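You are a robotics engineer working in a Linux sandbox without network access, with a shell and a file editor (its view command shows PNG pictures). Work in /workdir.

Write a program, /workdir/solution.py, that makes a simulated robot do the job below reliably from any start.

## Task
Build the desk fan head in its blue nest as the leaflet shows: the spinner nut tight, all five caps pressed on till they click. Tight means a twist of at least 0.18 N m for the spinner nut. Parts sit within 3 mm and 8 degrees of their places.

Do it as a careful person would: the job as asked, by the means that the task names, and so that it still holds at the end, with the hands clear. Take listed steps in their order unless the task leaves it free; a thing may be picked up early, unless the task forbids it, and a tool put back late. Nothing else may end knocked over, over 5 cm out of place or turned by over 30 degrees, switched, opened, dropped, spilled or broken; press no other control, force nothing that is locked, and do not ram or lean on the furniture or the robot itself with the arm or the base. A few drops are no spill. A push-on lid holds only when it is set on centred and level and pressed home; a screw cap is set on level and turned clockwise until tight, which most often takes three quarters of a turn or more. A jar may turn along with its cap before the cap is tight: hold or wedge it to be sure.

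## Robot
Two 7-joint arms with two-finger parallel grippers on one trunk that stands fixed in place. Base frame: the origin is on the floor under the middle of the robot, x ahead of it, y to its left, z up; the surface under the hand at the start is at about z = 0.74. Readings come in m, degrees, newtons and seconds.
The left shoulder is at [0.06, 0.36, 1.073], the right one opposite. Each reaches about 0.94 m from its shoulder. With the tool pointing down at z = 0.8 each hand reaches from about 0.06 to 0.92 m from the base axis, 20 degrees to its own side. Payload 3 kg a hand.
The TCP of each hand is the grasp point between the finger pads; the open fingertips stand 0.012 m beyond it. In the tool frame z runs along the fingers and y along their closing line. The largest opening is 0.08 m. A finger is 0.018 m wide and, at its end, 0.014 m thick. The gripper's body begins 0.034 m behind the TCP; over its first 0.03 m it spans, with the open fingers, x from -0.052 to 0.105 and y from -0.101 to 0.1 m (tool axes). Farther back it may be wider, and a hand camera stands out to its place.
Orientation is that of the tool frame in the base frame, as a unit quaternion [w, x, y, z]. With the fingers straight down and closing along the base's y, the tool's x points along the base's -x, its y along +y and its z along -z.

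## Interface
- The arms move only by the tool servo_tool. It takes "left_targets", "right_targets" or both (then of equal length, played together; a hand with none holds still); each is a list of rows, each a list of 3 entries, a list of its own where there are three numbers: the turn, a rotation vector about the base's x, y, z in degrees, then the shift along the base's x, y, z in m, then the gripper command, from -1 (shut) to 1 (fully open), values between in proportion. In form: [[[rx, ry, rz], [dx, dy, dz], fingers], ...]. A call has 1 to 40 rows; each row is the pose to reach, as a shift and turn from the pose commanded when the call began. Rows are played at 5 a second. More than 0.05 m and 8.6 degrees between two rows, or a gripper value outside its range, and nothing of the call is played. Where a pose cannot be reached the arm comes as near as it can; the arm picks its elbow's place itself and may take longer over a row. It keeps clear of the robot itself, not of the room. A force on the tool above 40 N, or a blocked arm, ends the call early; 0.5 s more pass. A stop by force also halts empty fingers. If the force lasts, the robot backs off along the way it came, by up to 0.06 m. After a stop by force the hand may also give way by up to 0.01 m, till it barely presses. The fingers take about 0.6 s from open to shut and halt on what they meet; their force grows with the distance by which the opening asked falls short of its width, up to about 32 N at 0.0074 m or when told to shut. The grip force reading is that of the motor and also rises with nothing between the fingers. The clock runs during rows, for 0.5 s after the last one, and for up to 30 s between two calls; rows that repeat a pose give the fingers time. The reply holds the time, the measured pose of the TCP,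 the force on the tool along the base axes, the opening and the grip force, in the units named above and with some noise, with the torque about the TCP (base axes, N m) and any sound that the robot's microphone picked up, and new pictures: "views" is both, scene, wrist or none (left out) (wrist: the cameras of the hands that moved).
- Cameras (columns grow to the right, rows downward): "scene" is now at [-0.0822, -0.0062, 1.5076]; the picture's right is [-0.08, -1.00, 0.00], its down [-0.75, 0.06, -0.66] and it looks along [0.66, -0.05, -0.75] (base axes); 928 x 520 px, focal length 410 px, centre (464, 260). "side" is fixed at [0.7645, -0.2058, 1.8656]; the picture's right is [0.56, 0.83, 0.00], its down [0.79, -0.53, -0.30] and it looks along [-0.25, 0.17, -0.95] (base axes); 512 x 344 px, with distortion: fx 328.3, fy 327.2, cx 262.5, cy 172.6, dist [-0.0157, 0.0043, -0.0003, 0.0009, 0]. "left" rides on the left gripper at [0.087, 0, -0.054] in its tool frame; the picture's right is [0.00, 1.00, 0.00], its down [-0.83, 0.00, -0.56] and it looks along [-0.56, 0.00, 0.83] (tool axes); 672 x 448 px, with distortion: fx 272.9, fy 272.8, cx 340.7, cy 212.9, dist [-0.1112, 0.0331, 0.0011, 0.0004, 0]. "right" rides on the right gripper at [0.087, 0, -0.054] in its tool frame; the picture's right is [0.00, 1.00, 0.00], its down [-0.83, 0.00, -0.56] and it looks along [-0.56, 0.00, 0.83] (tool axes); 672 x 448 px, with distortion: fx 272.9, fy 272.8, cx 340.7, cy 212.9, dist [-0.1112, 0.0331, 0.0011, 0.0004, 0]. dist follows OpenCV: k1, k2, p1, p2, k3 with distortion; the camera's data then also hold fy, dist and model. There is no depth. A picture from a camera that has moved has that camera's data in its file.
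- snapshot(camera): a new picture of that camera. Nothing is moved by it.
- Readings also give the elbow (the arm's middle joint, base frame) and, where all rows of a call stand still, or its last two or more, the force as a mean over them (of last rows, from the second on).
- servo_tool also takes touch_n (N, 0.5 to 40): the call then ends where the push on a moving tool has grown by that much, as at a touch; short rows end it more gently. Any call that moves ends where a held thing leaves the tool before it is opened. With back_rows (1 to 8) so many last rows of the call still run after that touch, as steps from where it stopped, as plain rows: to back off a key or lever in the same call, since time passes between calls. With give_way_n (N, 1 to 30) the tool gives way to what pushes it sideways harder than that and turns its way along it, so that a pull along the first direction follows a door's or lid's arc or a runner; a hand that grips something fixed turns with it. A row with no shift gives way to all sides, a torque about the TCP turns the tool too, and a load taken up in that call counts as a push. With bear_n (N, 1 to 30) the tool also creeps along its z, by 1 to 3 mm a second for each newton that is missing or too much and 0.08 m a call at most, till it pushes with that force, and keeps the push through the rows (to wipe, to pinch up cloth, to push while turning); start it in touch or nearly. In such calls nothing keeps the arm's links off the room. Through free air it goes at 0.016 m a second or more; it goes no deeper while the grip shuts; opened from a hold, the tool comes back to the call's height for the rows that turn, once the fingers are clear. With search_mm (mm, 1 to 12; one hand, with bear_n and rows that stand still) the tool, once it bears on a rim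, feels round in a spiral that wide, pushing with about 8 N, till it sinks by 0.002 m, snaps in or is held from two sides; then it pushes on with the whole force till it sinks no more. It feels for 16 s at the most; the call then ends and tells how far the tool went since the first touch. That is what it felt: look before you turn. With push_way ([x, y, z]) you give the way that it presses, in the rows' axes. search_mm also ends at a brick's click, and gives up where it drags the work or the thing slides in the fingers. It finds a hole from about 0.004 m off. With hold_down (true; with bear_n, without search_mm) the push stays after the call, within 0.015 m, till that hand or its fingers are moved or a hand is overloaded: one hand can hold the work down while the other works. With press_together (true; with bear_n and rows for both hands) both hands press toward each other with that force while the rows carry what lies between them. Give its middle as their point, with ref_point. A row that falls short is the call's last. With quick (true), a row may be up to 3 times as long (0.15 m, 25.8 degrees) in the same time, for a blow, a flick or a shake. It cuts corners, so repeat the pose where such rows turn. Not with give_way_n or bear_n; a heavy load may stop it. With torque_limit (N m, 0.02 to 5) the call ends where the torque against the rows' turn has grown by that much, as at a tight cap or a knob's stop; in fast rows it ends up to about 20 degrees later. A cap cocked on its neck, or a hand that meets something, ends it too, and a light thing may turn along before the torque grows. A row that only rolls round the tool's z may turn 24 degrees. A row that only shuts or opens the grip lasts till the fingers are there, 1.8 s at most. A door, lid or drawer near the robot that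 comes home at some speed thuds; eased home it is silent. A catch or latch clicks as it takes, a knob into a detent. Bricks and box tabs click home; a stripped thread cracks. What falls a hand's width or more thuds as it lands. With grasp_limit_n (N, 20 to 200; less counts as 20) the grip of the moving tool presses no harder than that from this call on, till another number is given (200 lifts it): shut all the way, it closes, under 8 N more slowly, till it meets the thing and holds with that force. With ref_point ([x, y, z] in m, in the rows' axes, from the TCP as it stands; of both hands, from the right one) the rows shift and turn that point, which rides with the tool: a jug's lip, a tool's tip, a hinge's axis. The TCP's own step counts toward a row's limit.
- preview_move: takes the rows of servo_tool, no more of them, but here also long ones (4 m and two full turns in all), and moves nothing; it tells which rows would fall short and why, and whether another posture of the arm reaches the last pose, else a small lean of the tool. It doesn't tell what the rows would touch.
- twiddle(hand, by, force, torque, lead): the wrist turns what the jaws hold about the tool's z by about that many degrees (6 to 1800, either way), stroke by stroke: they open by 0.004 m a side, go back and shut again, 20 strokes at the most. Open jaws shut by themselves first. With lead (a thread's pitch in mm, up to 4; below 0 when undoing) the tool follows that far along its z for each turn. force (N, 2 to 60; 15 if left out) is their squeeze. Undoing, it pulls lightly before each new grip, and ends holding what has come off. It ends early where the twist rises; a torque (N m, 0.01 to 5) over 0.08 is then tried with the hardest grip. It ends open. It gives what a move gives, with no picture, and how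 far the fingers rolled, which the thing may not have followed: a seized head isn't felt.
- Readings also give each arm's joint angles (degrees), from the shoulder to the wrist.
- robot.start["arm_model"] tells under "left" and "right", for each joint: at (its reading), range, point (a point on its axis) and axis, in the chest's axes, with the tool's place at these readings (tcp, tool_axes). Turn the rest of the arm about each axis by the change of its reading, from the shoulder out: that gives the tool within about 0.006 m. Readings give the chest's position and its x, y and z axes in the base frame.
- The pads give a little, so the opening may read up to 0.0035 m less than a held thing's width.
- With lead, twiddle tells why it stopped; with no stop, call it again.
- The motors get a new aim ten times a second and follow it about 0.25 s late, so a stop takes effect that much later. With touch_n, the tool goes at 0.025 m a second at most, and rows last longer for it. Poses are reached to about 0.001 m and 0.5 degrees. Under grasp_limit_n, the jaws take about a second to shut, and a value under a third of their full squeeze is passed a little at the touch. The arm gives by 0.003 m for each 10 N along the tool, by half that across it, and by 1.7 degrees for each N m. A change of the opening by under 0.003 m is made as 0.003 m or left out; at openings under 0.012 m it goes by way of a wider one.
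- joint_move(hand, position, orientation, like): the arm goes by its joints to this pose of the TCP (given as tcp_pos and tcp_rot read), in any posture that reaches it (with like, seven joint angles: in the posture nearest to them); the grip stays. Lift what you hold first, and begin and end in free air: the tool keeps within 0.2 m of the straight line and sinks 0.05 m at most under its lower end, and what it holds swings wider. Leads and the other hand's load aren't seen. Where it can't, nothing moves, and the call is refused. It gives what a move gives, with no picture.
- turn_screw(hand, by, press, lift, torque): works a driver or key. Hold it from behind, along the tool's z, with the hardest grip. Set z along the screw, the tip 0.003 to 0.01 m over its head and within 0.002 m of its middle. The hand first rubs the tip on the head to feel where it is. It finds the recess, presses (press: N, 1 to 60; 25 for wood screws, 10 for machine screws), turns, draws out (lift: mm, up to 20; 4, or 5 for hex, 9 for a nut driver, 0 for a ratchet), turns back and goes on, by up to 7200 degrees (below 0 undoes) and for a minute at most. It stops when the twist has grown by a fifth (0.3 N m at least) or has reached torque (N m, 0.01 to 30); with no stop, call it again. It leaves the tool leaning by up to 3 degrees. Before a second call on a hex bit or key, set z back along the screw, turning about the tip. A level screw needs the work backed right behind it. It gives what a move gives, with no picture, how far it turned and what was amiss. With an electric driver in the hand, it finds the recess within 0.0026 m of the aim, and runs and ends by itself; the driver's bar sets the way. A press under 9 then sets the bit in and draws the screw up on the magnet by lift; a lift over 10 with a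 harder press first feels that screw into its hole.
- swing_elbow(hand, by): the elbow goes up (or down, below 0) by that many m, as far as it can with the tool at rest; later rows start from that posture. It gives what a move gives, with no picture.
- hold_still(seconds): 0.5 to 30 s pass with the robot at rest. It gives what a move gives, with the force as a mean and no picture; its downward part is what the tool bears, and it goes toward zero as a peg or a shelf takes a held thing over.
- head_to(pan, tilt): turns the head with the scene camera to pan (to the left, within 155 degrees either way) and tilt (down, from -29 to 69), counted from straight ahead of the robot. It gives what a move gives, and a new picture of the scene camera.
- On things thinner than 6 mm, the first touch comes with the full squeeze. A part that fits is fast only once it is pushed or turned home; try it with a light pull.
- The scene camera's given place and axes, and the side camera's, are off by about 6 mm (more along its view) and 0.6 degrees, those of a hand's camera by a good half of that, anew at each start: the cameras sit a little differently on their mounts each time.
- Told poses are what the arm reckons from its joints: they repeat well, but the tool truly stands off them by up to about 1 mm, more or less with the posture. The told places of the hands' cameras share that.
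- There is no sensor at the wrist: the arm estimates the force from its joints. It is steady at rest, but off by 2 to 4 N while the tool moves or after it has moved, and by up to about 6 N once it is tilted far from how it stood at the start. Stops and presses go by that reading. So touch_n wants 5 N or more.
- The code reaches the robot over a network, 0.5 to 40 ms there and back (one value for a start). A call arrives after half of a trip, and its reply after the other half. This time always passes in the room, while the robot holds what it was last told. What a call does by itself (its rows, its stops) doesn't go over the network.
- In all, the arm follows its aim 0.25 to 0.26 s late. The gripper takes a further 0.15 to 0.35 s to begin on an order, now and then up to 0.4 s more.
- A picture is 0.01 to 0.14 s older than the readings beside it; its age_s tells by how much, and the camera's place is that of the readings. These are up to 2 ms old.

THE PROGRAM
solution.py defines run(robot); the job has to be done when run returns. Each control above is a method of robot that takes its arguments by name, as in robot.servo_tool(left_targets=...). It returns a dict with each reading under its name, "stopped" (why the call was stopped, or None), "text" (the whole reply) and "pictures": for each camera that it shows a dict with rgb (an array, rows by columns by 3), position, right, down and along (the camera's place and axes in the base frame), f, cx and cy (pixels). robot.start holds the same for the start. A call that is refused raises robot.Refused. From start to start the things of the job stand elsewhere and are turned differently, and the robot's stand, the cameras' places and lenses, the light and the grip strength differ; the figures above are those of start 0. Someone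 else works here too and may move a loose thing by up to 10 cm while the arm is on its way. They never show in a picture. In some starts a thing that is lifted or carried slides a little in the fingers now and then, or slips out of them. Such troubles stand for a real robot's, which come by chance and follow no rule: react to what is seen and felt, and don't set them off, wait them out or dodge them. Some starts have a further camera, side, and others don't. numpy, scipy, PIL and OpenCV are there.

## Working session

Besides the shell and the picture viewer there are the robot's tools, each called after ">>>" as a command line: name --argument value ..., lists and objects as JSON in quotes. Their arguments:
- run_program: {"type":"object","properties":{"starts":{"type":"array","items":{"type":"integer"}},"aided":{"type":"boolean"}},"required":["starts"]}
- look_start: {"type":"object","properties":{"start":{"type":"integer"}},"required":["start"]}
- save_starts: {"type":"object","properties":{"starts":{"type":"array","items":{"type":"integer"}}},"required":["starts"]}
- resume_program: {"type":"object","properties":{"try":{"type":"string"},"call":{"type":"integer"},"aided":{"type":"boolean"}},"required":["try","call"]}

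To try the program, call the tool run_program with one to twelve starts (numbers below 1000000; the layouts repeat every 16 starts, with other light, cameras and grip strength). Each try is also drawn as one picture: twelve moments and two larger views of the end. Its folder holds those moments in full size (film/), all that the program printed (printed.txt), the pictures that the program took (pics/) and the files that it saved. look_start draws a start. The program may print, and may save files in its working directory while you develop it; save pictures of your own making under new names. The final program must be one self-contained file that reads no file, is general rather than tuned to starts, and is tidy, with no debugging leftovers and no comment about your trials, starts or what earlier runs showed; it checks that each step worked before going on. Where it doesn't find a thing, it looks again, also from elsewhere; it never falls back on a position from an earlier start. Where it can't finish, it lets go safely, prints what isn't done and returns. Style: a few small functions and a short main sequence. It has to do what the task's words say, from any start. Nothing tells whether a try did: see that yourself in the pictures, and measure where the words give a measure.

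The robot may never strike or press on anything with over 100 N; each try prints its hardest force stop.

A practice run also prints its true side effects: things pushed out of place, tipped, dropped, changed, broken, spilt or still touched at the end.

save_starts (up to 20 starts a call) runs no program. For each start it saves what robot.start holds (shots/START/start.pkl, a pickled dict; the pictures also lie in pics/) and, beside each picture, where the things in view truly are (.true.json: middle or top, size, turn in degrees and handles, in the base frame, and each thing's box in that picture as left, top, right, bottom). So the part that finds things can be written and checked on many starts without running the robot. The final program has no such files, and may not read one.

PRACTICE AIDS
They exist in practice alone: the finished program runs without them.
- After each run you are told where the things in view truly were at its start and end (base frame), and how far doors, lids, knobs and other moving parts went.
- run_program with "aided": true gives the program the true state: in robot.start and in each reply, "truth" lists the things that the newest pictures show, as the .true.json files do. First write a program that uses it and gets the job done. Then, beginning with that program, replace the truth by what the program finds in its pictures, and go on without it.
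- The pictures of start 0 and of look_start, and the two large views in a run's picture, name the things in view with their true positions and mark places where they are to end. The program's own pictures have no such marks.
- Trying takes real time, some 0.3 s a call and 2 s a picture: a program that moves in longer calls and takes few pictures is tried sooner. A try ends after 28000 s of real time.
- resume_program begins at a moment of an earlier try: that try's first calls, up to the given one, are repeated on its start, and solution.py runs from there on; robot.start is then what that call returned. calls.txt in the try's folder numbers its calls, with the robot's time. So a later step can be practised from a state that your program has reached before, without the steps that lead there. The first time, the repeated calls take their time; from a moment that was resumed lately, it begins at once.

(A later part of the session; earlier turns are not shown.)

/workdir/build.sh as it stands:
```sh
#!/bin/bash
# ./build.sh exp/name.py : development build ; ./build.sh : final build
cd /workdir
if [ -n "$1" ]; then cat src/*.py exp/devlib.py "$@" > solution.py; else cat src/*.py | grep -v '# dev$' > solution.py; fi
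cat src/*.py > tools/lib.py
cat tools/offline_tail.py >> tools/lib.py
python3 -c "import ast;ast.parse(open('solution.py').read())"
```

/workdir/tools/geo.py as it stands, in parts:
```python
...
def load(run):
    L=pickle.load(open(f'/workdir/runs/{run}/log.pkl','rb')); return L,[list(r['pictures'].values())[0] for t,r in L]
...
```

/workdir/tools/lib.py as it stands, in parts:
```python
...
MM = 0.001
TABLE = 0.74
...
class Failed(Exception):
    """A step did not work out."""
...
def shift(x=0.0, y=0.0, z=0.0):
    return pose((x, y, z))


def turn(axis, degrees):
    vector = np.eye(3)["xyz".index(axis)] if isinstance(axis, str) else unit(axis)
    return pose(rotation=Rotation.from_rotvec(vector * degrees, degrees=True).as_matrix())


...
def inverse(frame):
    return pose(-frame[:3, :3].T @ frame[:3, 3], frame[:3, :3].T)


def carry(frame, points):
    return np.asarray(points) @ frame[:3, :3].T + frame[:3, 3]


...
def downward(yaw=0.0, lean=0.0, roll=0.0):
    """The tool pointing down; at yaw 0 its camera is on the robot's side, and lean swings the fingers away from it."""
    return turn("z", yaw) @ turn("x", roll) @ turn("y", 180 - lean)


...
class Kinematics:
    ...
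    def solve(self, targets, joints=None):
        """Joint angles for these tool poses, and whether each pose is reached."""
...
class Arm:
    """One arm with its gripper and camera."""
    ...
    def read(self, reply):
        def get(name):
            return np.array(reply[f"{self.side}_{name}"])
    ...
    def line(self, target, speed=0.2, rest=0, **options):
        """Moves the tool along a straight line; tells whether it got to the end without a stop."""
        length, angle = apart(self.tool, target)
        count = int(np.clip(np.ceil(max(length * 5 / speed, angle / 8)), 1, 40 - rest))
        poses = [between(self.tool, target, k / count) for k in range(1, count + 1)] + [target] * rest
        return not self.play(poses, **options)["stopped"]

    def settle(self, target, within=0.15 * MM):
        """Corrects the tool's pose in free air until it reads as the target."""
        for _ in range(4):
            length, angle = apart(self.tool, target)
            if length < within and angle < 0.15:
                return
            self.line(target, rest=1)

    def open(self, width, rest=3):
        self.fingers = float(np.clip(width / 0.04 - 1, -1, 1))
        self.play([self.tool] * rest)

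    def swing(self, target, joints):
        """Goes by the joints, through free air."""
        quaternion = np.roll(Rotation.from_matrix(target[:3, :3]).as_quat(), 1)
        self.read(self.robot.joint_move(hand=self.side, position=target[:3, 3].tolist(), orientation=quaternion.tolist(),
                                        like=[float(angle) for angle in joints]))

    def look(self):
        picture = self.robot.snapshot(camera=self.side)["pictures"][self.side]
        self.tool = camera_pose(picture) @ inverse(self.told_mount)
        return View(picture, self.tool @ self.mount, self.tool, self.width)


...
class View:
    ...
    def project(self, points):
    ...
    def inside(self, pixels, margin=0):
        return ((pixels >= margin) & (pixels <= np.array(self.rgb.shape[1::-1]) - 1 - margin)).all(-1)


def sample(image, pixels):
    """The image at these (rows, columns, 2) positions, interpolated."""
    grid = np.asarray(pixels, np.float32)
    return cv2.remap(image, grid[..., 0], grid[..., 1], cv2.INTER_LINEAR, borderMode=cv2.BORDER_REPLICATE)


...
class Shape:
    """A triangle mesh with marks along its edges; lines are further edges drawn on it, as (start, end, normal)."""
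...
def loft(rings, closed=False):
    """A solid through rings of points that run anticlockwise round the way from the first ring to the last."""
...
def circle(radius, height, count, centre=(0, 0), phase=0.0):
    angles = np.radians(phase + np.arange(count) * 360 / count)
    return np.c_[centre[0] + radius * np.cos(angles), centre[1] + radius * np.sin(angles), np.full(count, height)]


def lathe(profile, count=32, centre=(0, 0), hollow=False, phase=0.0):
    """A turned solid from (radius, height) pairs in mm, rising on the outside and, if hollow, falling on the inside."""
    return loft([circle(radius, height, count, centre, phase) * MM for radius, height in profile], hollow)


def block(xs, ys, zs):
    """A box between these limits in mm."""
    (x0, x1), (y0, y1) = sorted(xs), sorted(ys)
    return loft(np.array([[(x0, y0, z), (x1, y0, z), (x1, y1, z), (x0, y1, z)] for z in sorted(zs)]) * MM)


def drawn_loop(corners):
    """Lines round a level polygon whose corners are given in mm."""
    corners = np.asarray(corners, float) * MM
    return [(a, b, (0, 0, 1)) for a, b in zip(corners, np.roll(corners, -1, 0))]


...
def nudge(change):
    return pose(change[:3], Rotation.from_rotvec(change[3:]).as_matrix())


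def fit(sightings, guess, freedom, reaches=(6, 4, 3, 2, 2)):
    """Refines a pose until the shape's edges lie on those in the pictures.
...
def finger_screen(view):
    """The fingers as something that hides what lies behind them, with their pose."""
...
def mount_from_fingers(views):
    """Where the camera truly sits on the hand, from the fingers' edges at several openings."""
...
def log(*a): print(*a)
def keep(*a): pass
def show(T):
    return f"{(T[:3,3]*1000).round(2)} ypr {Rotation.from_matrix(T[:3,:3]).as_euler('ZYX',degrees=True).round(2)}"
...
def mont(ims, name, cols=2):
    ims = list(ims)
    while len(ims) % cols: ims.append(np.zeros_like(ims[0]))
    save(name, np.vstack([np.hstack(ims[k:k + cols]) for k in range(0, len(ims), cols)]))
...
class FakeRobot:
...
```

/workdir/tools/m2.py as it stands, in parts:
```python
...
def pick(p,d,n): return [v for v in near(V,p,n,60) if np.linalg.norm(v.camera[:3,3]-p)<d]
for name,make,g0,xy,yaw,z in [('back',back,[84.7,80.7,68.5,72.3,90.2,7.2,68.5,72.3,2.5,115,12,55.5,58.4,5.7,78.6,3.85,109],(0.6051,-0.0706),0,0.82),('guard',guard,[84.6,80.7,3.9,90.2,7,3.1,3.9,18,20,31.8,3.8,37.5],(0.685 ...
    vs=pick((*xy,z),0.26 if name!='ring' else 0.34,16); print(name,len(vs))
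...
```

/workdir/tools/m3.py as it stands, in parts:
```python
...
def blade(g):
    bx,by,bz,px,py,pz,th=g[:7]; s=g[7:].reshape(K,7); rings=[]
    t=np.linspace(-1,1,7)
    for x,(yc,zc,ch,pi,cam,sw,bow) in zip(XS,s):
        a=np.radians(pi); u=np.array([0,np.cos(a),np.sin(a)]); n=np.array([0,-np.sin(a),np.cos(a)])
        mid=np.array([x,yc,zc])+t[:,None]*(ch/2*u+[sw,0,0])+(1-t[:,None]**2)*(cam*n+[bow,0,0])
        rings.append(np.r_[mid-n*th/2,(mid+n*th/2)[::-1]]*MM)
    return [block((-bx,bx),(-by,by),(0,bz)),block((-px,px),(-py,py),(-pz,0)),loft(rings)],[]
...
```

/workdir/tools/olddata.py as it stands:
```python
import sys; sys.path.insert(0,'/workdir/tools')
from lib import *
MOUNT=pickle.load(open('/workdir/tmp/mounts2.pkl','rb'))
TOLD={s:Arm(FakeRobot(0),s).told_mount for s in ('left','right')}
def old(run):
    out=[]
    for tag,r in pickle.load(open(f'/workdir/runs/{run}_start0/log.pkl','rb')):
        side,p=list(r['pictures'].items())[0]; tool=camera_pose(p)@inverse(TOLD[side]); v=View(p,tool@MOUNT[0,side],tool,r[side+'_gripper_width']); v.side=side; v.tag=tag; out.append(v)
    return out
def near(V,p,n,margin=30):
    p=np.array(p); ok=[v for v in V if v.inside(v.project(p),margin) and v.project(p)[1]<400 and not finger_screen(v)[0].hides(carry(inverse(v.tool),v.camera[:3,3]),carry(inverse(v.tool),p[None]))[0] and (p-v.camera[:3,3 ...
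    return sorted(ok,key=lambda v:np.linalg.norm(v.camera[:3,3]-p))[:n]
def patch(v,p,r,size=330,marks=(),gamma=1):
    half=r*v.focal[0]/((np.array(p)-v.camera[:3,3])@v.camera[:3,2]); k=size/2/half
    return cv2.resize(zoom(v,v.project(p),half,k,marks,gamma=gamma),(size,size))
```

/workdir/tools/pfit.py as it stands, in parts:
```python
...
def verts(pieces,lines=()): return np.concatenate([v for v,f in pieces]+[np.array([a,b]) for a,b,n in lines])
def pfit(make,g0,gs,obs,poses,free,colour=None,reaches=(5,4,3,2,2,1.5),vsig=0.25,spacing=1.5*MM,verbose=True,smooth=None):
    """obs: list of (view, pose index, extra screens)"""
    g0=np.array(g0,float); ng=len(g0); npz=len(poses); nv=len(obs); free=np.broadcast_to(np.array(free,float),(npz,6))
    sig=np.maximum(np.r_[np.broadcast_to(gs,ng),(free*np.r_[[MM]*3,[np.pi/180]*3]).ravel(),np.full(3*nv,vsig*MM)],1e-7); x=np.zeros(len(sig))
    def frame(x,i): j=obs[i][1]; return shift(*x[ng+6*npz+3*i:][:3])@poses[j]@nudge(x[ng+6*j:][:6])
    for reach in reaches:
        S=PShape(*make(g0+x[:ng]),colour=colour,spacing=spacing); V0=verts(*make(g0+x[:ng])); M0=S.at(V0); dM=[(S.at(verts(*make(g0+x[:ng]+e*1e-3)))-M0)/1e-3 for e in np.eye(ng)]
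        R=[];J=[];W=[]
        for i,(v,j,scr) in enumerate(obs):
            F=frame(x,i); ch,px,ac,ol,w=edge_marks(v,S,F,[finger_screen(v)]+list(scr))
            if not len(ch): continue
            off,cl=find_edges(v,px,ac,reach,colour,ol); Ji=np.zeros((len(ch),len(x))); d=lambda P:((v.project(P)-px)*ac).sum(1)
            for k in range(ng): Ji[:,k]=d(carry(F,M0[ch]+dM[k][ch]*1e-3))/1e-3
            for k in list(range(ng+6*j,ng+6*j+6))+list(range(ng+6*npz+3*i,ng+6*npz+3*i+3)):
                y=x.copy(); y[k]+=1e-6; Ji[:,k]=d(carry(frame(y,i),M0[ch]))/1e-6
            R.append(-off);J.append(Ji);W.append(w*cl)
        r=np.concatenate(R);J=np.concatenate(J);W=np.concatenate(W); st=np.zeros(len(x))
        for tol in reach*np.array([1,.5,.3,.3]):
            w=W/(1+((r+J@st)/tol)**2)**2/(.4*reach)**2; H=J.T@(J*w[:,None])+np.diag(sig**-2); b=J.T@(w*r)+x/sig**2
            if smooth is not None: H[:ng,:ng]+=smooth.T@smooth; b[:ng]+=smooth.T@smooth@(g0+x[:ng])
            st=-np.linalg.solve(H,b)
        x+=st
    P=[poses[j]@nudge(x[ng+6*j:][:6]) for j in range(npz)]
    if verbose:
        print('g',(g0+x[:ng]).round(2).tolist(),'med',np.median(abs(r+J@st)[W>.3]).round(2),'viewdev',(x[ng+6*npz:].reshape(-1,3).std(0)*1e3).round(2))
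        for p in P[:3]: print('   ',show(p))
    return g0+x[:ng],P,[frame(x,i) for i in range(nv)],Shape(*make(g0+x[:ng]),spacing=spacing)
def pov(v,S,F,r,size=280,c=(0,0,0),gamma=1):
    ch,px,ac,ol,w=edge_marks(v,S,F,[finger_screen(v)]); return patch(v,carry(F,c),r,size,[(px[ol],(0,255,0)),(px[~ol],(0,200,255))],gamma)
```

View /workdir/tmp/a.png

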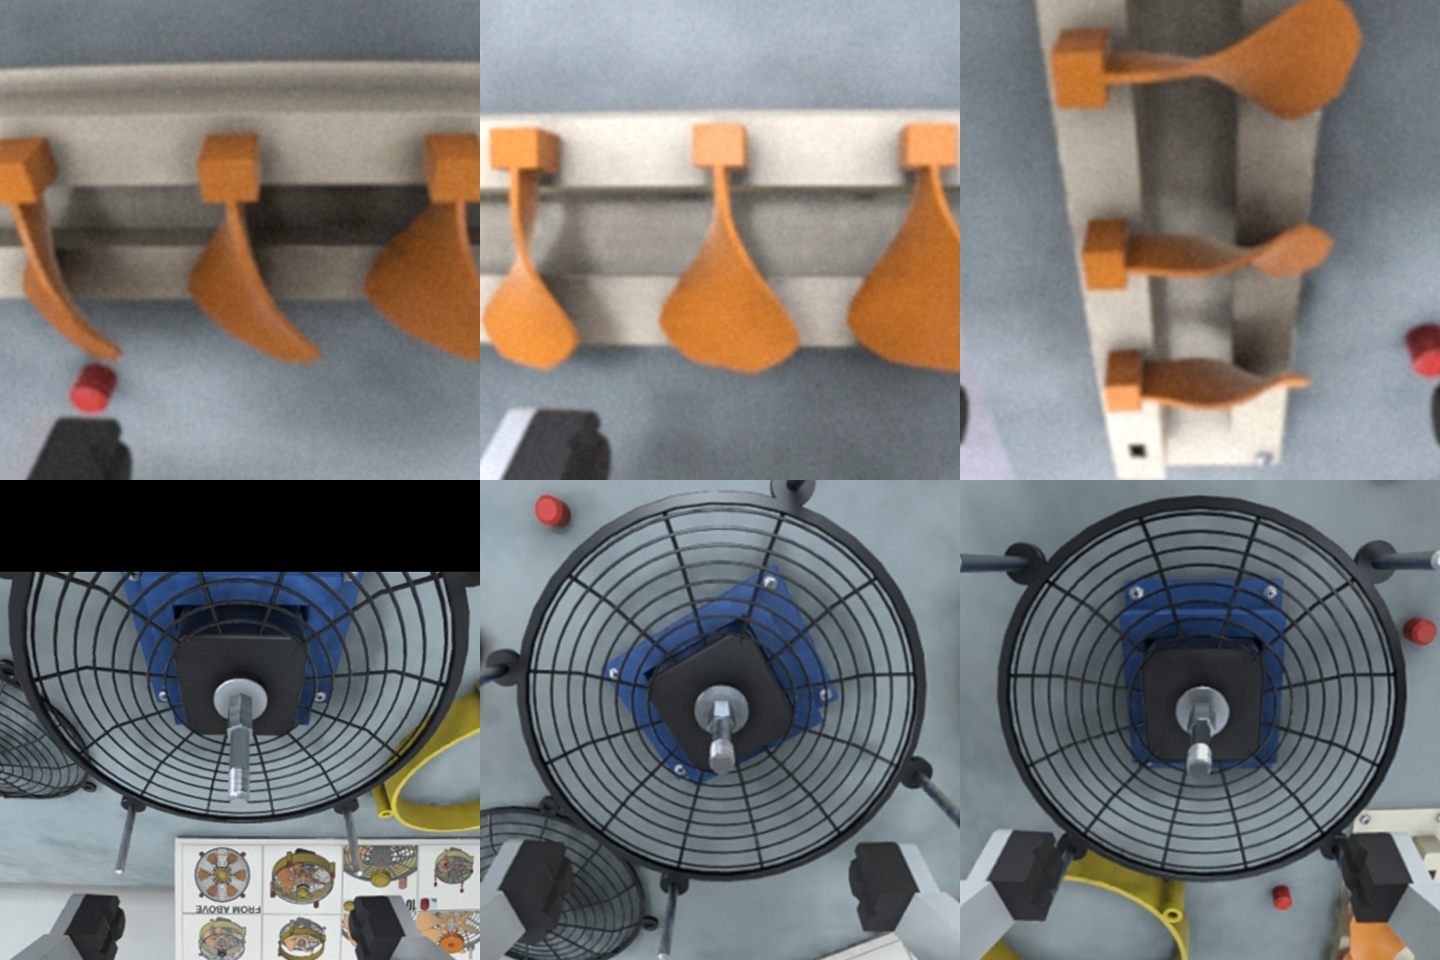

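```bash
cd /workdir/tools && cat > m5.py <<'E'
from pfit import *
V=old('005')+old('006')+[v for v in old('004')]
def lugs(r): return [(r*np.cos(a),r*np.sin(a)) for a in np.radians([45,135,225,315])]
def back(g):
    Ro,Ri,z0,z1,L,lr,l0,l1,sr,st,cr,c0,c1,hx,h1,r,top=g
    p=[lathe([(Ro,z0),(Ro,z1),(Ri,z1),(Ri,z0)],72,hollow=True)]
    for c in lugs(L): p+=[lathe([(lr,l0),(lr,l1)],16,c),lathe([(sr,l1),(sr,st-.8),(sr-.8,st)],12,c)]
    p+=[lathe([(cr,c0),(cr,c1)],24),lathe([(hx,c1),(hx,h1)],6),lathe([(r,h1),(r,top-.8),(r-.8,top)],12)]
    return p,[]
def pick(p,d,n): return [v for v in near(V,p,n,60) if np.linalg.norm(v.camera[:3,3]-p)<d]
vs=pick((0.6054,-0.0701,0.82),0.26,16)
g,P,F,S=pfit(back,[85,80.7,69.5,73.5,90.1,7.2,69.5,73.5,2.45,115.5,12,55.5,58.3,5.75,78.6,3.85,110.5],1.5,[(v,0,()) for v in vs],[shift(0.6054,-0.0701,0.74)],(2,2,0.0,0.1,0.1,2),reaches=(2,2,2,1.5,1.5),spacing=2*MM,vsig=0.4)
ims=[]
for i in (0,2,5):
    ims+=[pov(vs[i],S,F[i],0.04,400,(0,0,0.08),.7)]
    cs=[c for c in lugs(0.09) if vs[i].inside(vs[i].project(carry(F[i],(*c,0.09))),30)]
    cs=(cs+cs)[:2]
    ims+=[pov(vs[i],S,F[i],0.035,400,(*c,0.085),.7) for c in cs]
mont(ims,'a.png',3)
E
python3 m5.py
```

```text
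g [84.19, 80.39, 69.01, 74.23, 89.77, 7.44, 70.9, 74.41, 2.41, 115.88, 11.98, 58.12, 58.35, 5.73, 78.61, 3.82, 111.45] med 0.26 viewdev [0.34 0.19 0.13]
    [605.39 -70.19 740.  ] ypr [-0.02 -0.06  0.  ]
```

View /workdir/tmp/a.png

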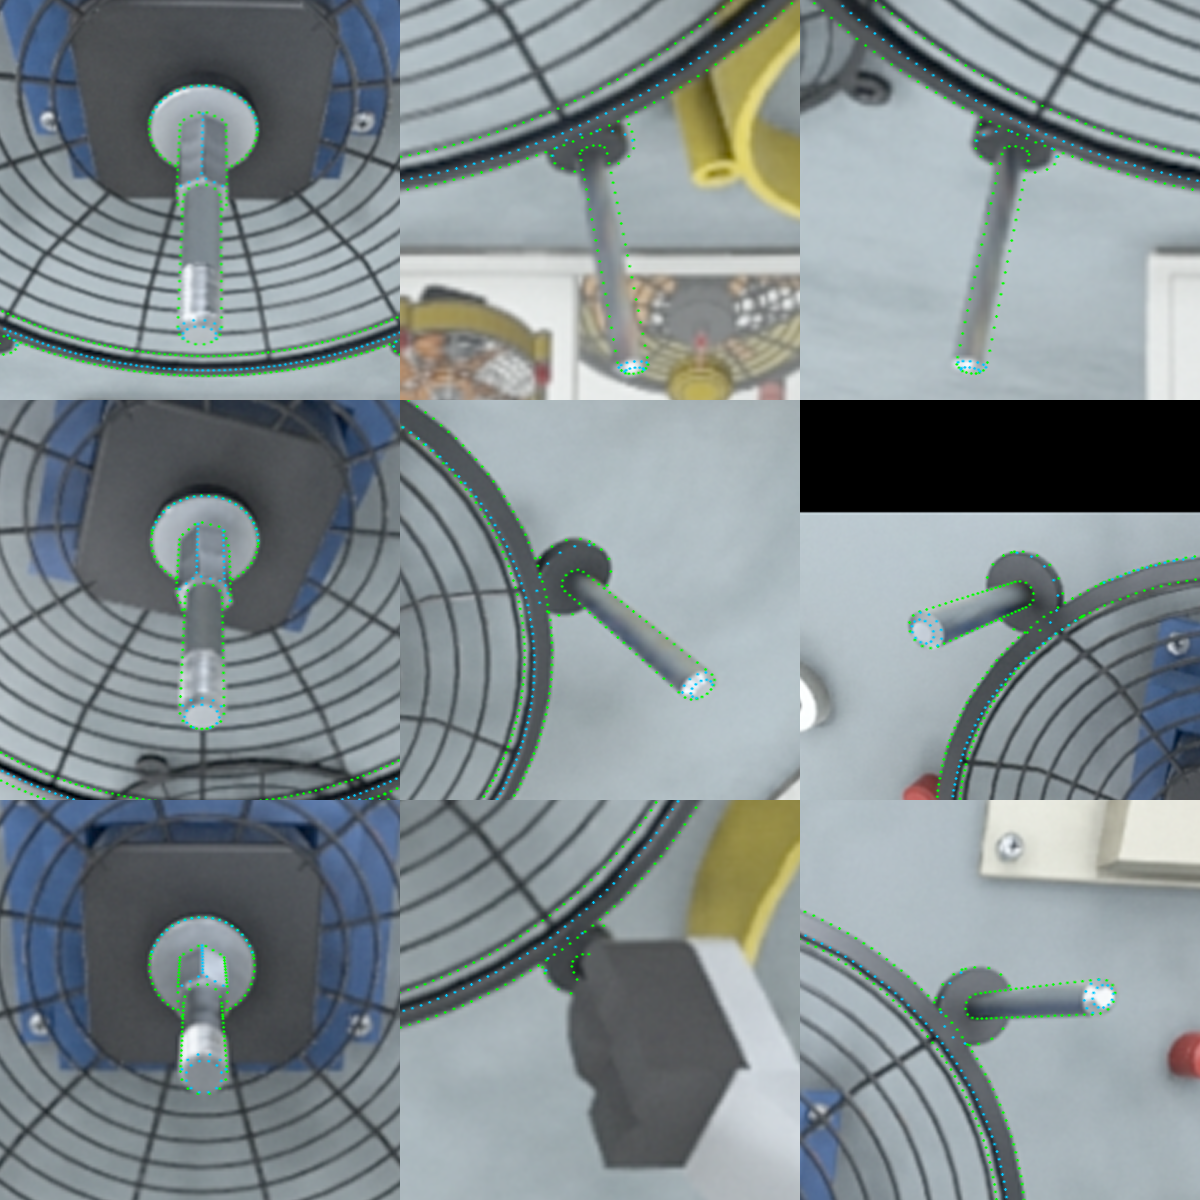

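```bash
cd /workdir/tools && cat > m5.py <<'E'
from pfit import *
V=old('005')+old('006')+[v for v in old('004')]
def lugs(r): return [(r*np.cos(a),r*np.sin(a)) for a in np.radians([45,135,225,315])]
def back(g):
    L,lr,l0,l1,sr,st,cr,c0,c1,hx,h1,r,top=g
    p=[]
    for c in lugs(L): p+=[lathe([(lr,l0),(lr,l1)],16,c),lathe([(sr,l1),(sr,st-.8),(sr-.8,st)],12,c)]
    p+=[lathe([(cr,c0),(cr,c1)],24),lathe([(hx,c1),(hx,h1)],6),lathe([(r,h1),(r,top-.8),(r-.8,top)],12)]
    return p,[]
rim=(Shape([lathe([(85.5,68),(85.5,75),(78,75),(78,68)],48,hollow=True)]),shift(0.6054,-0.0701,0.74))
def pick(p,d,n): return [v for v in near(V,p,n,60) if np.linalg.norm(v.camera[:3,3]-p)<d]
vs=pick((0.6054,-0.0701,0.82),0.26,16)
g,P,F,S=pfit(back,[90.3,7.1,70,74,2.45,115.5,12,57.3,58.3,5.75,78.6,3.85,111],1.5,[(v,0,[rim]) for v in vs],[shift(0.6054,-0.0701,0.74)],(2,2,0.0,0.1,0.1,2),reaches=(4,3,3,2,2,2,1.5,1.5),spacing=1*MM,vsig=0.4)
# radial profiles unwrapped on level z=74
ims=[]
for i in range(0,10,2):
    v=vs[i]; a=np.radians(np.arange(0,360,.25)); r=np.arange(70,95,.125)
    pts=np.stack([np.outer(r,np.cos(a)),np.outer(r,np.sin(a)),np.full((len(r),len(a)),74.0)],-1)*MM
    im=255*(np.clip(sample(v.rgb,v.project(carry(F[i],pts))),0,255)/255)**.6
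    for rr in (80,85): im[int((rr-70)*8),::6]=(255,0,0)
    ims.append(im); print((v.camera[:3,3]-F[i][:3,3]).round(3))
mont(ims,'a.png',1)
E
python3 m5.py
```

```text
g [89.68, 7.4, 71.04, 74.58, 2.42, 115.99, 11.98, 58.33, 58.49, 5.72, 78.76, 3.83, 111.53] med 0.3 viewdev [0.33 0.2  0.24]
    [605.32 -70.23 740.  ] ypr [-0.03 -0.02 -0.01]
[-0.09   0.002  0.167]
[-0.023  0.087  0.197]
[-0.048  0.027  0.218]
[ 0.023 -0.053  0.218]
[-0.032 -0.049  0.219]
```

View /workdir/tmp/a.png

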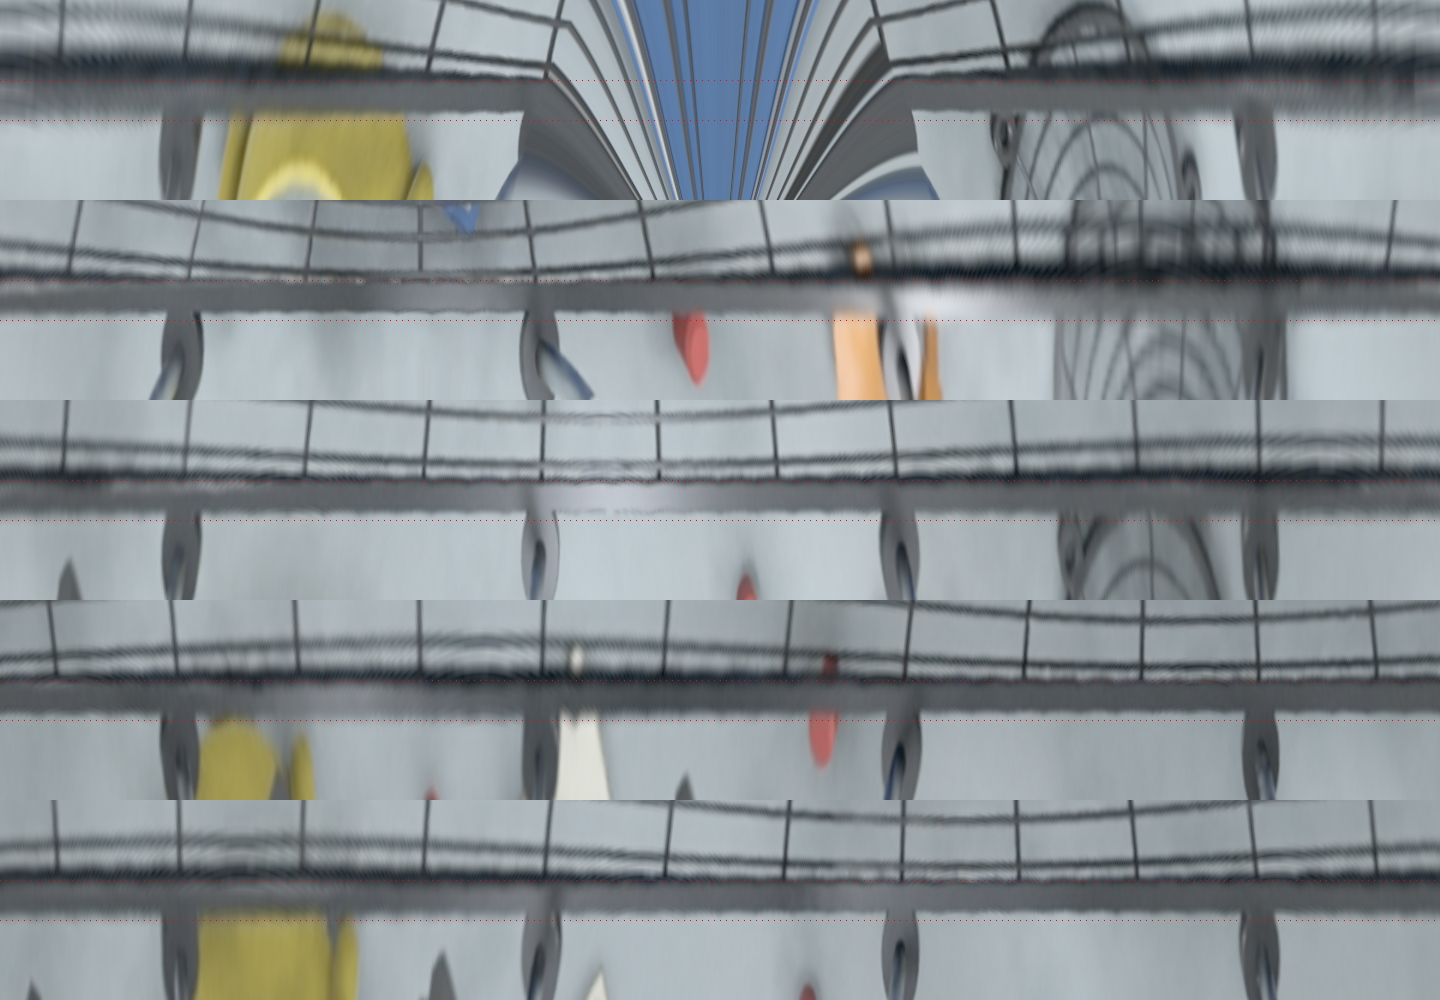

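```bash
cd /workdir && python3 - <<'E'
import json,glob,collections
d=collections.defaultdict(set)
for f in glob.glob('shots/*/pics/*.true.json'):
    for t in json.load(open(f))['things']:
        if t['name']!='fan blade': d[t['name']].add((tuple(t['size']),t['centre'][2],str(t.get('foot_top_z'))))
for k,v in d.items():
    if len(v)<40 and any(w in k for w in ('ring','guard','cap','nut','hub','disc')): print(k,sorted(v)[:6])
E
cd tools && python3 - <<'E'
import re
s=open('pfit.py').read()
s=s.replace("np.full(3*nv,vsig*MM)]","np.tile([vsig*MM]*3+[np.radians(rsig)]*3,nv)]").replace("vsig=0.25,","vsig=0.25,rsig=0.15,")
s=s.replace("return shift(*x[ng+6*npz+3*i:][:3])@poses[j]@nudge(x[ng+6*j:][:6])","C=obs[i][0].tool; return C@nudge(x[ng+6*npz+6*i:][:6])@inverse(C)@poses[j]@nudge(x[ng+6*j:][:6])")
s=s.replace("range(ng+6*npz+3*i,ng+6*npz+3*i+3)","range(ng+6*npz+6*i,ng+6*npz+6*i+6)").replace("(x[ng+6*npz:].reshape(-1,3).std(0)*1e3).round(2)","(x[ng+6*npz:].reshape(-1,6).std(0)*np.r_[[1e3]*3,[57.3]*3]).round(2)")
open('pfit.py','w').write(s)
s=open('m2.py').read()
s=s.replace("[84.7,80.7,68.5,72.3,90.2,7.2,68.5,72.3,2.5,115,12,55.5,58.4,5.7,78.6,3.85,109]","[84,80,70.5,74.5,89.7,7.3,70.5,74.5,2.45,116,12,57.5,58.4,5.7,78.6,3.85,111.4]")
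open('m2.py','w').write(s)
E
python3 m2.py
```

```text
spacer ring [((0.024, 0.024, 0.009), 0.744, '[0.74, 0.749]')]
impeller hub [((0.053, 0.053, 0.012), 0.746, '[0.74, 0.752]')]
clamp disc [((0.049, 0.049, 0.009), 0.744, '[0.74, 0.749]')]
rim ring [((0.17, 0.17, 0.03), 0.755, '[0.74, 0.77]')]
wire front guard [((0.17, 0.17, 0.038), 0.759, '[0.74, 0.778]')]
spinner nut [((0.029, 0.029, 0.017), 0.748, '[0.74, 0.757]')]
stud cap [((0.014, 0.014, 0.014), 0.747, '[0.74, 0.754]')]
back 12
g [84.0, 79.66, 69.83, 74.7, 89.77, 7.42, 70.98, 74.55, 2.4, 115.95, 11.99, 58.17, 58.35, 5.73, 78.67, 3.83, 111.53] med 0.2 viewdev [0.23 0.35 0.19 0.07 0.06 0.24]
    [605.43 -70.27 740.  ] ypr [-0.19 -0.03  0.01]
guard 8
g [84.44, 80.8, 3.95, 90.18, 7.01, 3.21, 3.66, 17.96, 19.88, 31.2, 3.6, 36.25] med 0.26 viewdev [0.2  0.38 0.21 0.07 0.09 0.02]
    [ 685.14 -281.85  740.  ] ypr [88.63  0.02 -0.02]
ring 6
g [84.83, 80.74, 29.29, 90.29, 7.07, 3.0, -0.1, 29.07] med 0.13 viewdev [0.2  0.26 0.18 0.04 0.05 0.07]
    [705.42 138.48 740.  ] ypr [-102.45   -0.04    0.03]
```

```bash
cd /workdir && cat > src/60_parts.py <<'E'


# ---------------------------------------------------------------- the parts

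def ramp(values, low, high):
    return np.clip((values - low) / (high - low), 0, 1)


def warm_colour(low, high, strength):
    """A test for colours between red (0) and yellow (1) that gives 0 to 1 for each pixel."""
    def test(pixels):
        red, green, blue = np.moveaxis(pixels, -1, 0)
        hue = (green - blue) / np.maximum(red - blue, 1)
        return ramp((red - blue) / (red + blue + 10), strength, strength + 0.15) * ramp(hue, low, low + 0.1) * ramp(hue, high, high - 0.1)
    return test


RED, ORANGE, YELLOW = warm_colour(-0.5, 0.22, 0.2), warm_colour(0.18, 0.75, 0.15), warm_colour(0.68, 1.4, 0.15)
STUDS = circle(90.0, 0, 4, phase=45)[:, :2]
POCKET_RADIUS = 18.9
VANE = np.array([(5, 6.9, 13.5, 87.5), (9, 7.2, 14.7, 83.9), (13, 7.5, 17.4, 79.9), (18, 7.8, 22.5, 73.9), (23, 7.9, 29, 67.7),
                 (28, 8.1, 35.5, 60.4), (33, 8.5, 41.1, 52.7), (38, 8.8, 44.9, 44.6), (43, 9.1, 46.4, 37.3), (47, 9.2, 41.8, 35.9),
                 (50, 9.3, 32.9, 35.7), (52.5, 9.5, 21.7, 35.5)])


def blade_shape():
    """Root block, peg and vane; the origin is under the block, x runs outward. VANE holds x, z, chord and pitch."""
    rings = []
    for x, z, chord, pitch in VANE:
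        _, along, normal = turn("x", pitch)[:3, :3].T
        middle = np.array([x, 0, z]) + np.outer(np.linspace(-0.5, 0.5, 5), chord * along)
        rings.append(np.r_[middle - 0.88 * normal, middle[::-1] + 0.88 * normal] * MM)
    return Shape([block((-4.85, 4.85), (-5.84, 5.84), (0, 13.5)), block((-2.75, 2.75), (-4.25, 4.25), (-9.8, 0)), loft(rings)], colour=ORANGE)


def hub_shape():
    pocket = np.array([(16.0, -4.42, 12), (21.8, -4.42, 12), (21.8, 4.42, 12), (16.0, 4.42, 12)])
    lines = sum((drawn_loop(carry(turn("z", 60 * k), pocket)) for k in range(6)), drawn_loop(circle(6.0, 12, 6)))
    return Shape([lathe([(26.3, 0), (26.3, 12)], 24)], lines, spacing=MM)


def back_shape(with_shaft):
    pieces = [lathe([(84.2, 70), (84.2, 74.3), (80, 74.3), (80, 70)], 48, hollow=True)]
    for stud in STUDS:
        pieces += [lathe([(7.3, 70.7), (7.3, 74.3)], 16, stud), lathe([(2.45, 74.3), (2.45, 115.2), (1.65, 116)], 12, stud)]
    if with_shaft:
        pieces += [lathe([(12, 58), (12, 58.4)], 24), lathe([(5.75, 58.4), (5.75, 78.6)], 6), lathe([(3.85, 78.6), (3.85, 110.6), (3.05, 111.4)], 12)]
    return Shape(pieces, spacing=2 * MM)


def frame_pieces(height):
    """A rim with four lugs."""
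    lugs = [lathe([(7.05, 0), (7.05, height), (3.05, height), (3.05, 0)], 16, stud, hollow=True) for stud in STUDS]
    return [lathe([(84.6, 0), (84.6, height), (80.6, height), (80.6, 0)], 48, hollow=True)] + lugs


SHAPES = {
    "back": back_shape(True),
    "spacer": Shape([lathe([(12, 0), (12, 8.9), (6.3, 8.9), (5.8, 8.3), (5.8, 0)], hollow=True)], spacing=MM),
    "hub": hub_shape(),
    "blade": blade_shape(),
    "disc": Shape([lathe([(24.3, 0), (24.3, 9), (4.6, 9), (4.3, 8.5), (4.3, 0)], 48, hollow=True)], colour=ORANGE, spacing=MM),
    "nut": Shape([lathe([(14.5, 0), (14.5, 12), (13.5, 12.3), (13.5, 15.5), (12.5, 17)])], spacing=MM),
    "ring": Shape(frame_pieces(29.7), colour=YELLOW, spacing=2 * MM),
    "guard": Shape(frame_pieces(3.9) + [lathe([(18, 20), (18, 31.7)]), lathe([(3.8, 31.7), (3.8, 37.6)], 12)], spacing=2 * MM),
    "stud cap": Shape([lathe([(7, 0), (7, 11.8), (5, 14)], 24)], colour=RED, spacing=MM),
    "centre cap": Shape([lathe([(17, 0), (17, 8.7), (13.9, 10.4)])], colour=YELLOW, spacing=MM),
}
E
cd tools; python3 m1.py; cd ..; ./build.sh; python3 - <<'E'
import pickle,sys
sys.path.insert(0,'tools')
from lib import *
g,P=pickle.load(open('tmp/blade.pkl','rb'))
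for p in P: print(show(p))
E
```

```text
spacer
g [12.0, 8.19, 6.18, 6.34] med 0.15 viewdev [0.11 0.13 0.14 0.05 0.04 0.1 ]
    [434.86 -72.09 740.65] ypr [-0.  0.  0.]
hub
g [26.26, 11.84, 5.99, 15.96, 21.82, 4.42] med 0.1 viewdev [0.21 0.21 0.13 0.04 0.06 0.03]
    [ 460.09 -311.89  740.31] ypr [10.55 -0.   -0.  ]
nut
g [14.72, 14.42, 13.42, 12.47, 15.58] med 0.17 viewdev [0.17 0.19 0.13 0.06 0.06 0.09]
    [ 468.8  -381.58  741.65] ypr [0. 0. 0.]
disc
g [24.3, 8.65, 4.28, 4.63] med 0.13 viewdev [0.17 0.13 0.11 0.03 0.04 0.07]
    [ 484.18 -548.97  740.41] ypr [ 0. -0. -0.]
cap
g [6.93, 11.52, 5.05, 13.79] med 0.13 viewdev [0.15 0.15 0.09 0.06 0.05 0.13]
    [ 483.88 -100.4   740.53] ypr [-0. -0.  0.]
centre
g [16.98, 8.72, 13.88, 10.34] med 0.13 viewdev [0.15 0.13 0.12 0.05 0.06 0.11]
    [ 584.35 -450.35  740.27] ypr [-0.  0. -0.]
[ 532.37 -225.55  750.55] ypr [132.03  17.06 -43.8 ]
[447.65 115.06 762.26] ypr [ 0.23  1.47 -2.34]
[447.6  165.01 762.4 ] ypr [ 0.27  1.45 -2.19]
[447.65 215.03 762.27] ypr [ 0.18  1.63 -2.33]
[447.63 264.94 762.34] ypr [ 0.12  1.72 -2.26]
```

```bash
cd /workdir && cat > exp/common.py <<'E'
def goto(arm, T, zs=0.97, rest=1):
    up = arm.tool.copy(); up[2,3] = max(zs, up[2,3]); hi = T.copy(); hi[2,3] = max(zs, T[2,3])
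    q, ok = arm.chain.solve([hi, T])
    if not ok.all(): log('unreachable', ok); raise Failed('unreachable')
    if up[2,3] - arm.tool[2,3] > 0.005: arm.line(up)
    arm.swing(hi, q[0])
    arm.line(T, rest=rest)
def calibrate(arm):
    views = []
    for w in (0.02, 0.05, 0.08):
        arm.open(w, 6); views.append(arm.look())
    arm.mount, a = mount_from_fingers(views)
    log('mount', arm.side, show(arm.mount), a)
def sight(views, shape, extra=()):
    return [(v, shape, [finger_screen(v), *extra]) for v in views]
def around(arm, H, offsets=((-70, 35), (-70, -35), (0, 0)), first=True):
    views = []
    for k, (x, y) in enumerate(offsets):
        T = H @ shift(x * MM, y * MM)
        if k == 0 and first: goto(arm, T, rest=2)
        else: arm.line(T, rest=2)
        views.append(arm.look())
    return views
def locate(arm, kind, guess, H, free=(3, 3, 1, 0, 0, 0), **kw):
    views = around(arm, H, **kw)
    P, a = fit(sight(views, SHAPES[kind]), guess, free)
    log('locate', kind, show(P), round(a, 2)); keep('locate', kind, views, P)
    return P
def inhand(arm, kind, rel, free=(1, .3, .5, .5, 2, .5)):
    v = arm.look()
    P, a = fit(sight([v], SHAPES[kind]), v.tool @ rel, free, (4, 3, 2, 2))
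    new = inverse(v.tool) @ P
    log('inhand', kind, show(inverse(rel) @ new), round(a, 2), 'w', arm.width); keep('inhand', kind, [v], P)
    return new
def steps(arm, T, step, n, **kw):
    for k in range(n):
        T = shift(z=-step) @ T
        if not arm.line(T, rest=2, **kw): break
        if arm.force[2] > 12: break
E
cat > exp/e1.py <<'E'
def experiment(robot):
    L, R = Arm(robot, 'left'), Arm(robot, 'right')
    goto(L, shift(0.4, 0.45, 1.05) @ downward()); goto(R, shift(0.5, -0.15, 1.05) @ downward())
    calibrate(L); calibrate(R)
    # the right hand's shape
    for yaw in (0, 90, -90, 150):
        goto(R, shift(0.5, -0.1, 1.05) @ downward(yaw), 1.05)
        T = shift(0.5, 0.2, 1.12) @ turn('z', -90) @ downward(0, 60)
        if yaw == 0: goto(L, T, 1.1)
        keep('hand', L.look(), R.tool)
    goto(L, shift(0.4, 0.45, 1.05) @ downward())
    # table touch
    R.open(0.02); T = shift(0.42, -0.25, 0.757) @ downward(); goto(R, T); R.settle(T)
    steps(R, T, 0.001, 12)
    R.open(0.08)
    # back
    H = shift(0.605, -0.07, 0.88) @ downward()
    B = locate(R, 'back', shift(0.6054, -0.0702, 0.74), H, (2, 2, 1, .1, .1, 1))
    for kind, xy, yaw, free in (('spacer', (0.4348, -0.072), 0, 0), ('hub', (0.46, -0.312), 10.5, 5)):
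        P = shift(*xy, TABLE) @ turn('z', yaw)
        G = shift(z=0.0135) @ P @ downward()
        P = locate(R, kind, P, shift(z=0.04) @ G, (3, 3, 1, 0, 0, free))
        G = P @ shift(z=0.0135) @ downward()
        R.line(G, 0.1, rest=1); R.settle(G); rel = inverse(R.tool) @ P
        R.open(0, 6); R.line(shift(z=0.05) @ G, rest=2)
        rel2 = inhand(R, kind, rel)
        rel = shift(y=-rel[1, 3]) @ rel
        T = B @ shift(z=0.116) @ inverse(rel); goto(R, T); R.settle(T)
        keep('hover', R.look())
        steps(R, T, 0.002, 4)
        T = B @ shift(z=0.083) @ inverse(rel); R.line(T, 0.02, rest=2, touch_n=8)
        steps(R, T, 0.002, 7)
        keep('down', R.look())
        R.open(0.04 if kind == 'spacer' else 0.07, 5); keep('open', R.look())
        R.line(H); R.open(0.08)
        locate(R, kind, B @ shift(z=0.0584 if kind == 'spacer' else 0.0673), H, (1, 1, 5, 2, 2, free), first=False)
    locate(R, 'back', B, H, (2, 2, 1, .1, .1, 1), first=False)
E
./build.sh exp/common.py exp/e1.py
```

```text
(no output)
```

>>> run_program --starts '[0]'

```text
start 0: the program ran to its end; ended at 29 s after 25 calls; force stops 0; side effects: none; picture: runs/008_start0/film.png
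truly, at the start (base frame, m): spacer ring middle [0.434, -0.072, 0.744], turned -28.0 degrees; impeller hub middle [0.46, -0.312, 0.746], turned 11.0 degrees; fan blade middle [0.483, 0.357, 0.752], turned -51.0 degrees; fan blade middle [0.471, 0.265, 0.769], turned 0.0 degrees; fan blade middle [0.471, 0.215, 0.769], turned 0.0 degrees; fan blade middle [0.471, 0.165, 0.769], turned 0.0 degrees; fan blade middle [0.471, 0.115, 0.769], turned 0.0 degrees; fan blade middle [0.512, -0.211, 0.748], turned 132.0 degrees; clamp disc middle [0.484, -0.549, 0.744], turned -75.0 degrees; rim ring middle [0.705, 0.139, 0.755], turned -102.0 degrees; wire front guard middle [0.685, -0.282, 0.759], turned 89.0 degrees; spinner nut middle [0.468, -0.382, 0.748], turned -65.0 degrees; stud cap middle [0.548, 0.099, 0.747], turned -74.0 degrees; stud cap middle [0.404, -0.192, 0.747], turned 44.0 degrees; stud cap middle [0.484, -0.1, 0.747], turned 122.0 degrees; stud cap middle [0.56, -0.311, 0.747], turned 62.0 degrees
truly, at the end (base frame, m): spacer ring middle [0.434, -0.072, 0.744], turned -28.0 degrees; impeller hub middle [0.46, -0.312, 0.746], turned 11.0 degrees; fan blade middle [0.483, 0.357, 0.752], turned -51.0 degrees; fan blade middle [0.471, 0.265, 0.769], turned 0.0 degrees; fan blade middle [0.471, 0.215, 0.769], turned 0.0 degrees; fan blade middle [0.471, 0.165, 0.769], turned 0.0 degrees; fan blade middle [0.471, 0.115, 0.769], turned 0.0 degrees; fan blade middle [0.512, -0.211, 0.748], turned 132.0 degrees; clamp disc middle [0.484, -0.549, 0.744], turned -75.0 degrees; rim ring middle [0.705, 0.139, 0.755], turned -102.0 degrees; wire front guard middle [0.685, -0.282, 0.759], turned 89.0 degrees; spinner nut middle [0.468, -0.382, 0.748], turned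 -65.0 degrees; stud cap middle [0.548, 0.099, 0.747], turned -74.0 degrees; stud cap middle [0.404, -0.192, 0.747], turned 44.0 degrees; stud cap middle [0.484, -0.1, 0.747], turned 122.0 degrees; stud cap middle [0.56, -0.311, 0.747], turned 62.0 degrees
Traceback (most recent call last):
  File "solution.py", line 562, in run
    experiment(Recorder(robot))
    ~~~~~~~~~~^^^^^^^^^^^^^^^^^
  File "solution.py", line 612, in experiment
    goto(R, shift(0.5, -0.1, 1.05) @ downward(yaw), 1.05)
    ~~~~^^^^^^^^^^^^^^^^^^^^^^^^^^^^^^^^^^^^^^^^^^^^^^^^^
  File "solution.py", line 570, in goto
    if not ok.all(): log('unreachable', ok); raise Failed('unreachable')
                                             ^^^^^^^^^^^^^^^^^^^^^^^^^^^
<run_path>.Failed: unreachable
```

```bash
cd /workdir && tail -12 runs/008_start0/log.txt | cut -c1-200 | head -4; python3 - <<'E'
import sys; sys.path.insert(0,'tools')
from lib import *
R=Arm(FakeRobot(0),'right'); print(R.chain.limits.T)
for p in [(0.5,-0.1,1.05),(0.6,-0.07,0.84),(0.75,-0.07,0.84)]:
    ys=np.arange(-180,180,20); q,ok=R.chain.solve([shift(*p)@downward(y) for y in ys])
    print(p); 
    for y,a,o in zip(ys,q,ok):
        if y%60==0 or not o or abs(a[6]+45)>135: print('  ',y,o,a.round(0))
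E
```

```text
  File "solution.py", line 562, in run
    experiment(Recorder(robot))
    ~~~~~~~~~~^^^^^^^^^^^^^^^^^
  File "solution.py", line 612, in experiment
[[-158.  -93. -158.   38. -158.  -27. -203.]
 [ 158.   93.  158.  160.  158.  173.  113.]]
(0.5, -0.1, 1.05)
   -180 True [  26.   -5.    5.  128.    0.   57. -150.]
   -140 True [  26.   -5.    4.  128.    0.   57. -190.]
   -120 False [  33.   -5.   -3.  128.   -0.   57. -203.]
   -100 False [  9.  -5.  21. 128.   2.  57. 113.]
   -80 True [ 24.  -5.   7. 128.   1.  57. 110.]
   -60 True [ 26.  -5.   5. 128.   0.  57.  90.]
   0 True [ 26.  -5.   5. 128.   0.  57.  30.]
   60 True [ 26.  -5.   5. 128.   0.  57. -30.]
   120 True [ 26.  -5.   5. 128.   0.  57. -90.]
(0.6, -0.07, 0.84)
   -180 True [  25.   30.    3.  113.   -3.   37. -150.]
   -140 True [  24.   30.    4.  113.   -4.   37. -189.]
   -120 True [  12.   31.   17.  113.  -14.   38. -203.]
   -100 False [ 53.  33. -25. 113.  22.  39. 113.]
   -80 True [ 32.  30.  -4. 113.   3.  37. 106.]
   -60 True [ 25.  30.   3. 113.  -3.  37.  90.]
   0 True [ 25.  30.   3. 113.  -3.  37.  30.]
   60 True [ 25.  30.   3. 113.  -3.  37. -30.]
   120 True [ 25.  30.   3. 113.  -3.  37. -90.]
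(0.75, -0.07, 0.84)
   -180 True [  22.   52.    2.   73.   -2.   55. -156.]
   -140 True [  18.   52.    6.   73.   -6.   55. -194.]
   -120 False [   4.   56.   27.   73.  -26.   58. -203.]
   -100 False [ 36.  54. -19.  73.  18.  56. 113.]
   -80 True [ 24.  52.  -1.  73.   1.  55. 102.]
   -60 True [22. 52.  2. 73. -2. 55. 84.]
   0 True [22. 52.  2. 73. -2. 55. 24.]
   60 True [ 22.  52.   2.  73.  -2.  55. -36.]
   120 True [ 22.  52.   2.  73.  -2.  55. -96.]
```

```bash
cd /workdir && sed -i 's/(0, 90, -90, 150)/(0, 90, -60, 180)/' exp/e1.py && ./build.sh exp/common.py exp/e1.py
```

```text
(no output)
```

>>> run_program --starts '[0]'

```text
start 0: the program ran to its end; ended at 172 s after 152 calls; force stops 1, the hardest at 40 N; side effects: none; picture: runs/009_start0/film.png
truly, at the start (base frame, m): spacer ring middle [0.434, -0.072, 0.744], turned -28.0 degrees; impeller hub middle [0.46, -0.312, 0.746], turned 11.0 degrees; fan blade middle [0.483, 0.357, 0.752], turned -51.0 degrees; fan blade middle [0.471, 0.265, 0.769], turned 0.0 degrees; fan blade middle [0.471, 0.215, 0.769], turned 0.0 degrees; fan blade middle [0.471, 0.165, 0.769], turned 0.0 degrees; fan blade middle [0.471, 0.115, 0.769], turned 0.0 degrees; fan blade middle [0.512, -0.211, 0.748], turned 132.0 degrees; clamp disc middle [0.484, -0.549, 0.744], turned -75.0 degrees; rim ring middle [0.705, 0.139, 0.755], turned -102.0 degrees; wire front guard middle [0.685, -0.282, 0.759], turned 89.0 degrees; spinner nut middle [0.468, -0.382, 0.748], turned -65.0 degrees; stud cap middle [0.548, 0.099, 0.747], turned -74.0 degrees; stud cap middle [0.404, -0.192, 0.747], turned 44.0 degrees; stud cap middle [0.484, -0.1, 0.747], turned 122.0 degrees; stud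 cap middle [0.56, -0.311, 0.747], turned 62.0 degrees
truly, at the end (base frame, m): spacer ring middle [0.605, -0.07, 0.802], turned -28.0 degrees; impeller hub middle [0.605, -0.07, 0.823], turned 0.0 degrees; fan blade middle [0.483, 0.357, 0.752], turned -51.0 degrees; fan blade middle [0.471, 0.265, 0.769], turned 0.0 degrees; fan blade middle [0.471, 0.215, 0.769], turned 0.0 degrees; fan blade middle [0.471, 0.165, 0.769], turned 0.0 degrees; fan blade middle [0.471, 0.115, 0.769], turned 0.0 degrees; fan blade middle [0.512, -0.211, 0.748], turned 132.0 degrees; clamp disc middle [0.484, -0.549, 0.744], turned -75.0 degrees; rim ring middle [0.705, 0.139, 0.755], turned -102.0 degrees; wire front guard middle [0.685, -0.282, 0.759], turned 89.0 degrees; spinner nut middle [0.468, -0.382, 0.748], turned -65.0 degrees; stud cap middle [0.548, 0.099, 0.747], turned -74.0 degrees; stud cap middle [0.404, -0.192, 0.747], turned 44.0 degrees; stud cap middle [0.484, -0.1, 0.747], turned 122.0 degrees; stud cap middle [0.56, -0.311, 0.747], turned 62.0 degrees
```

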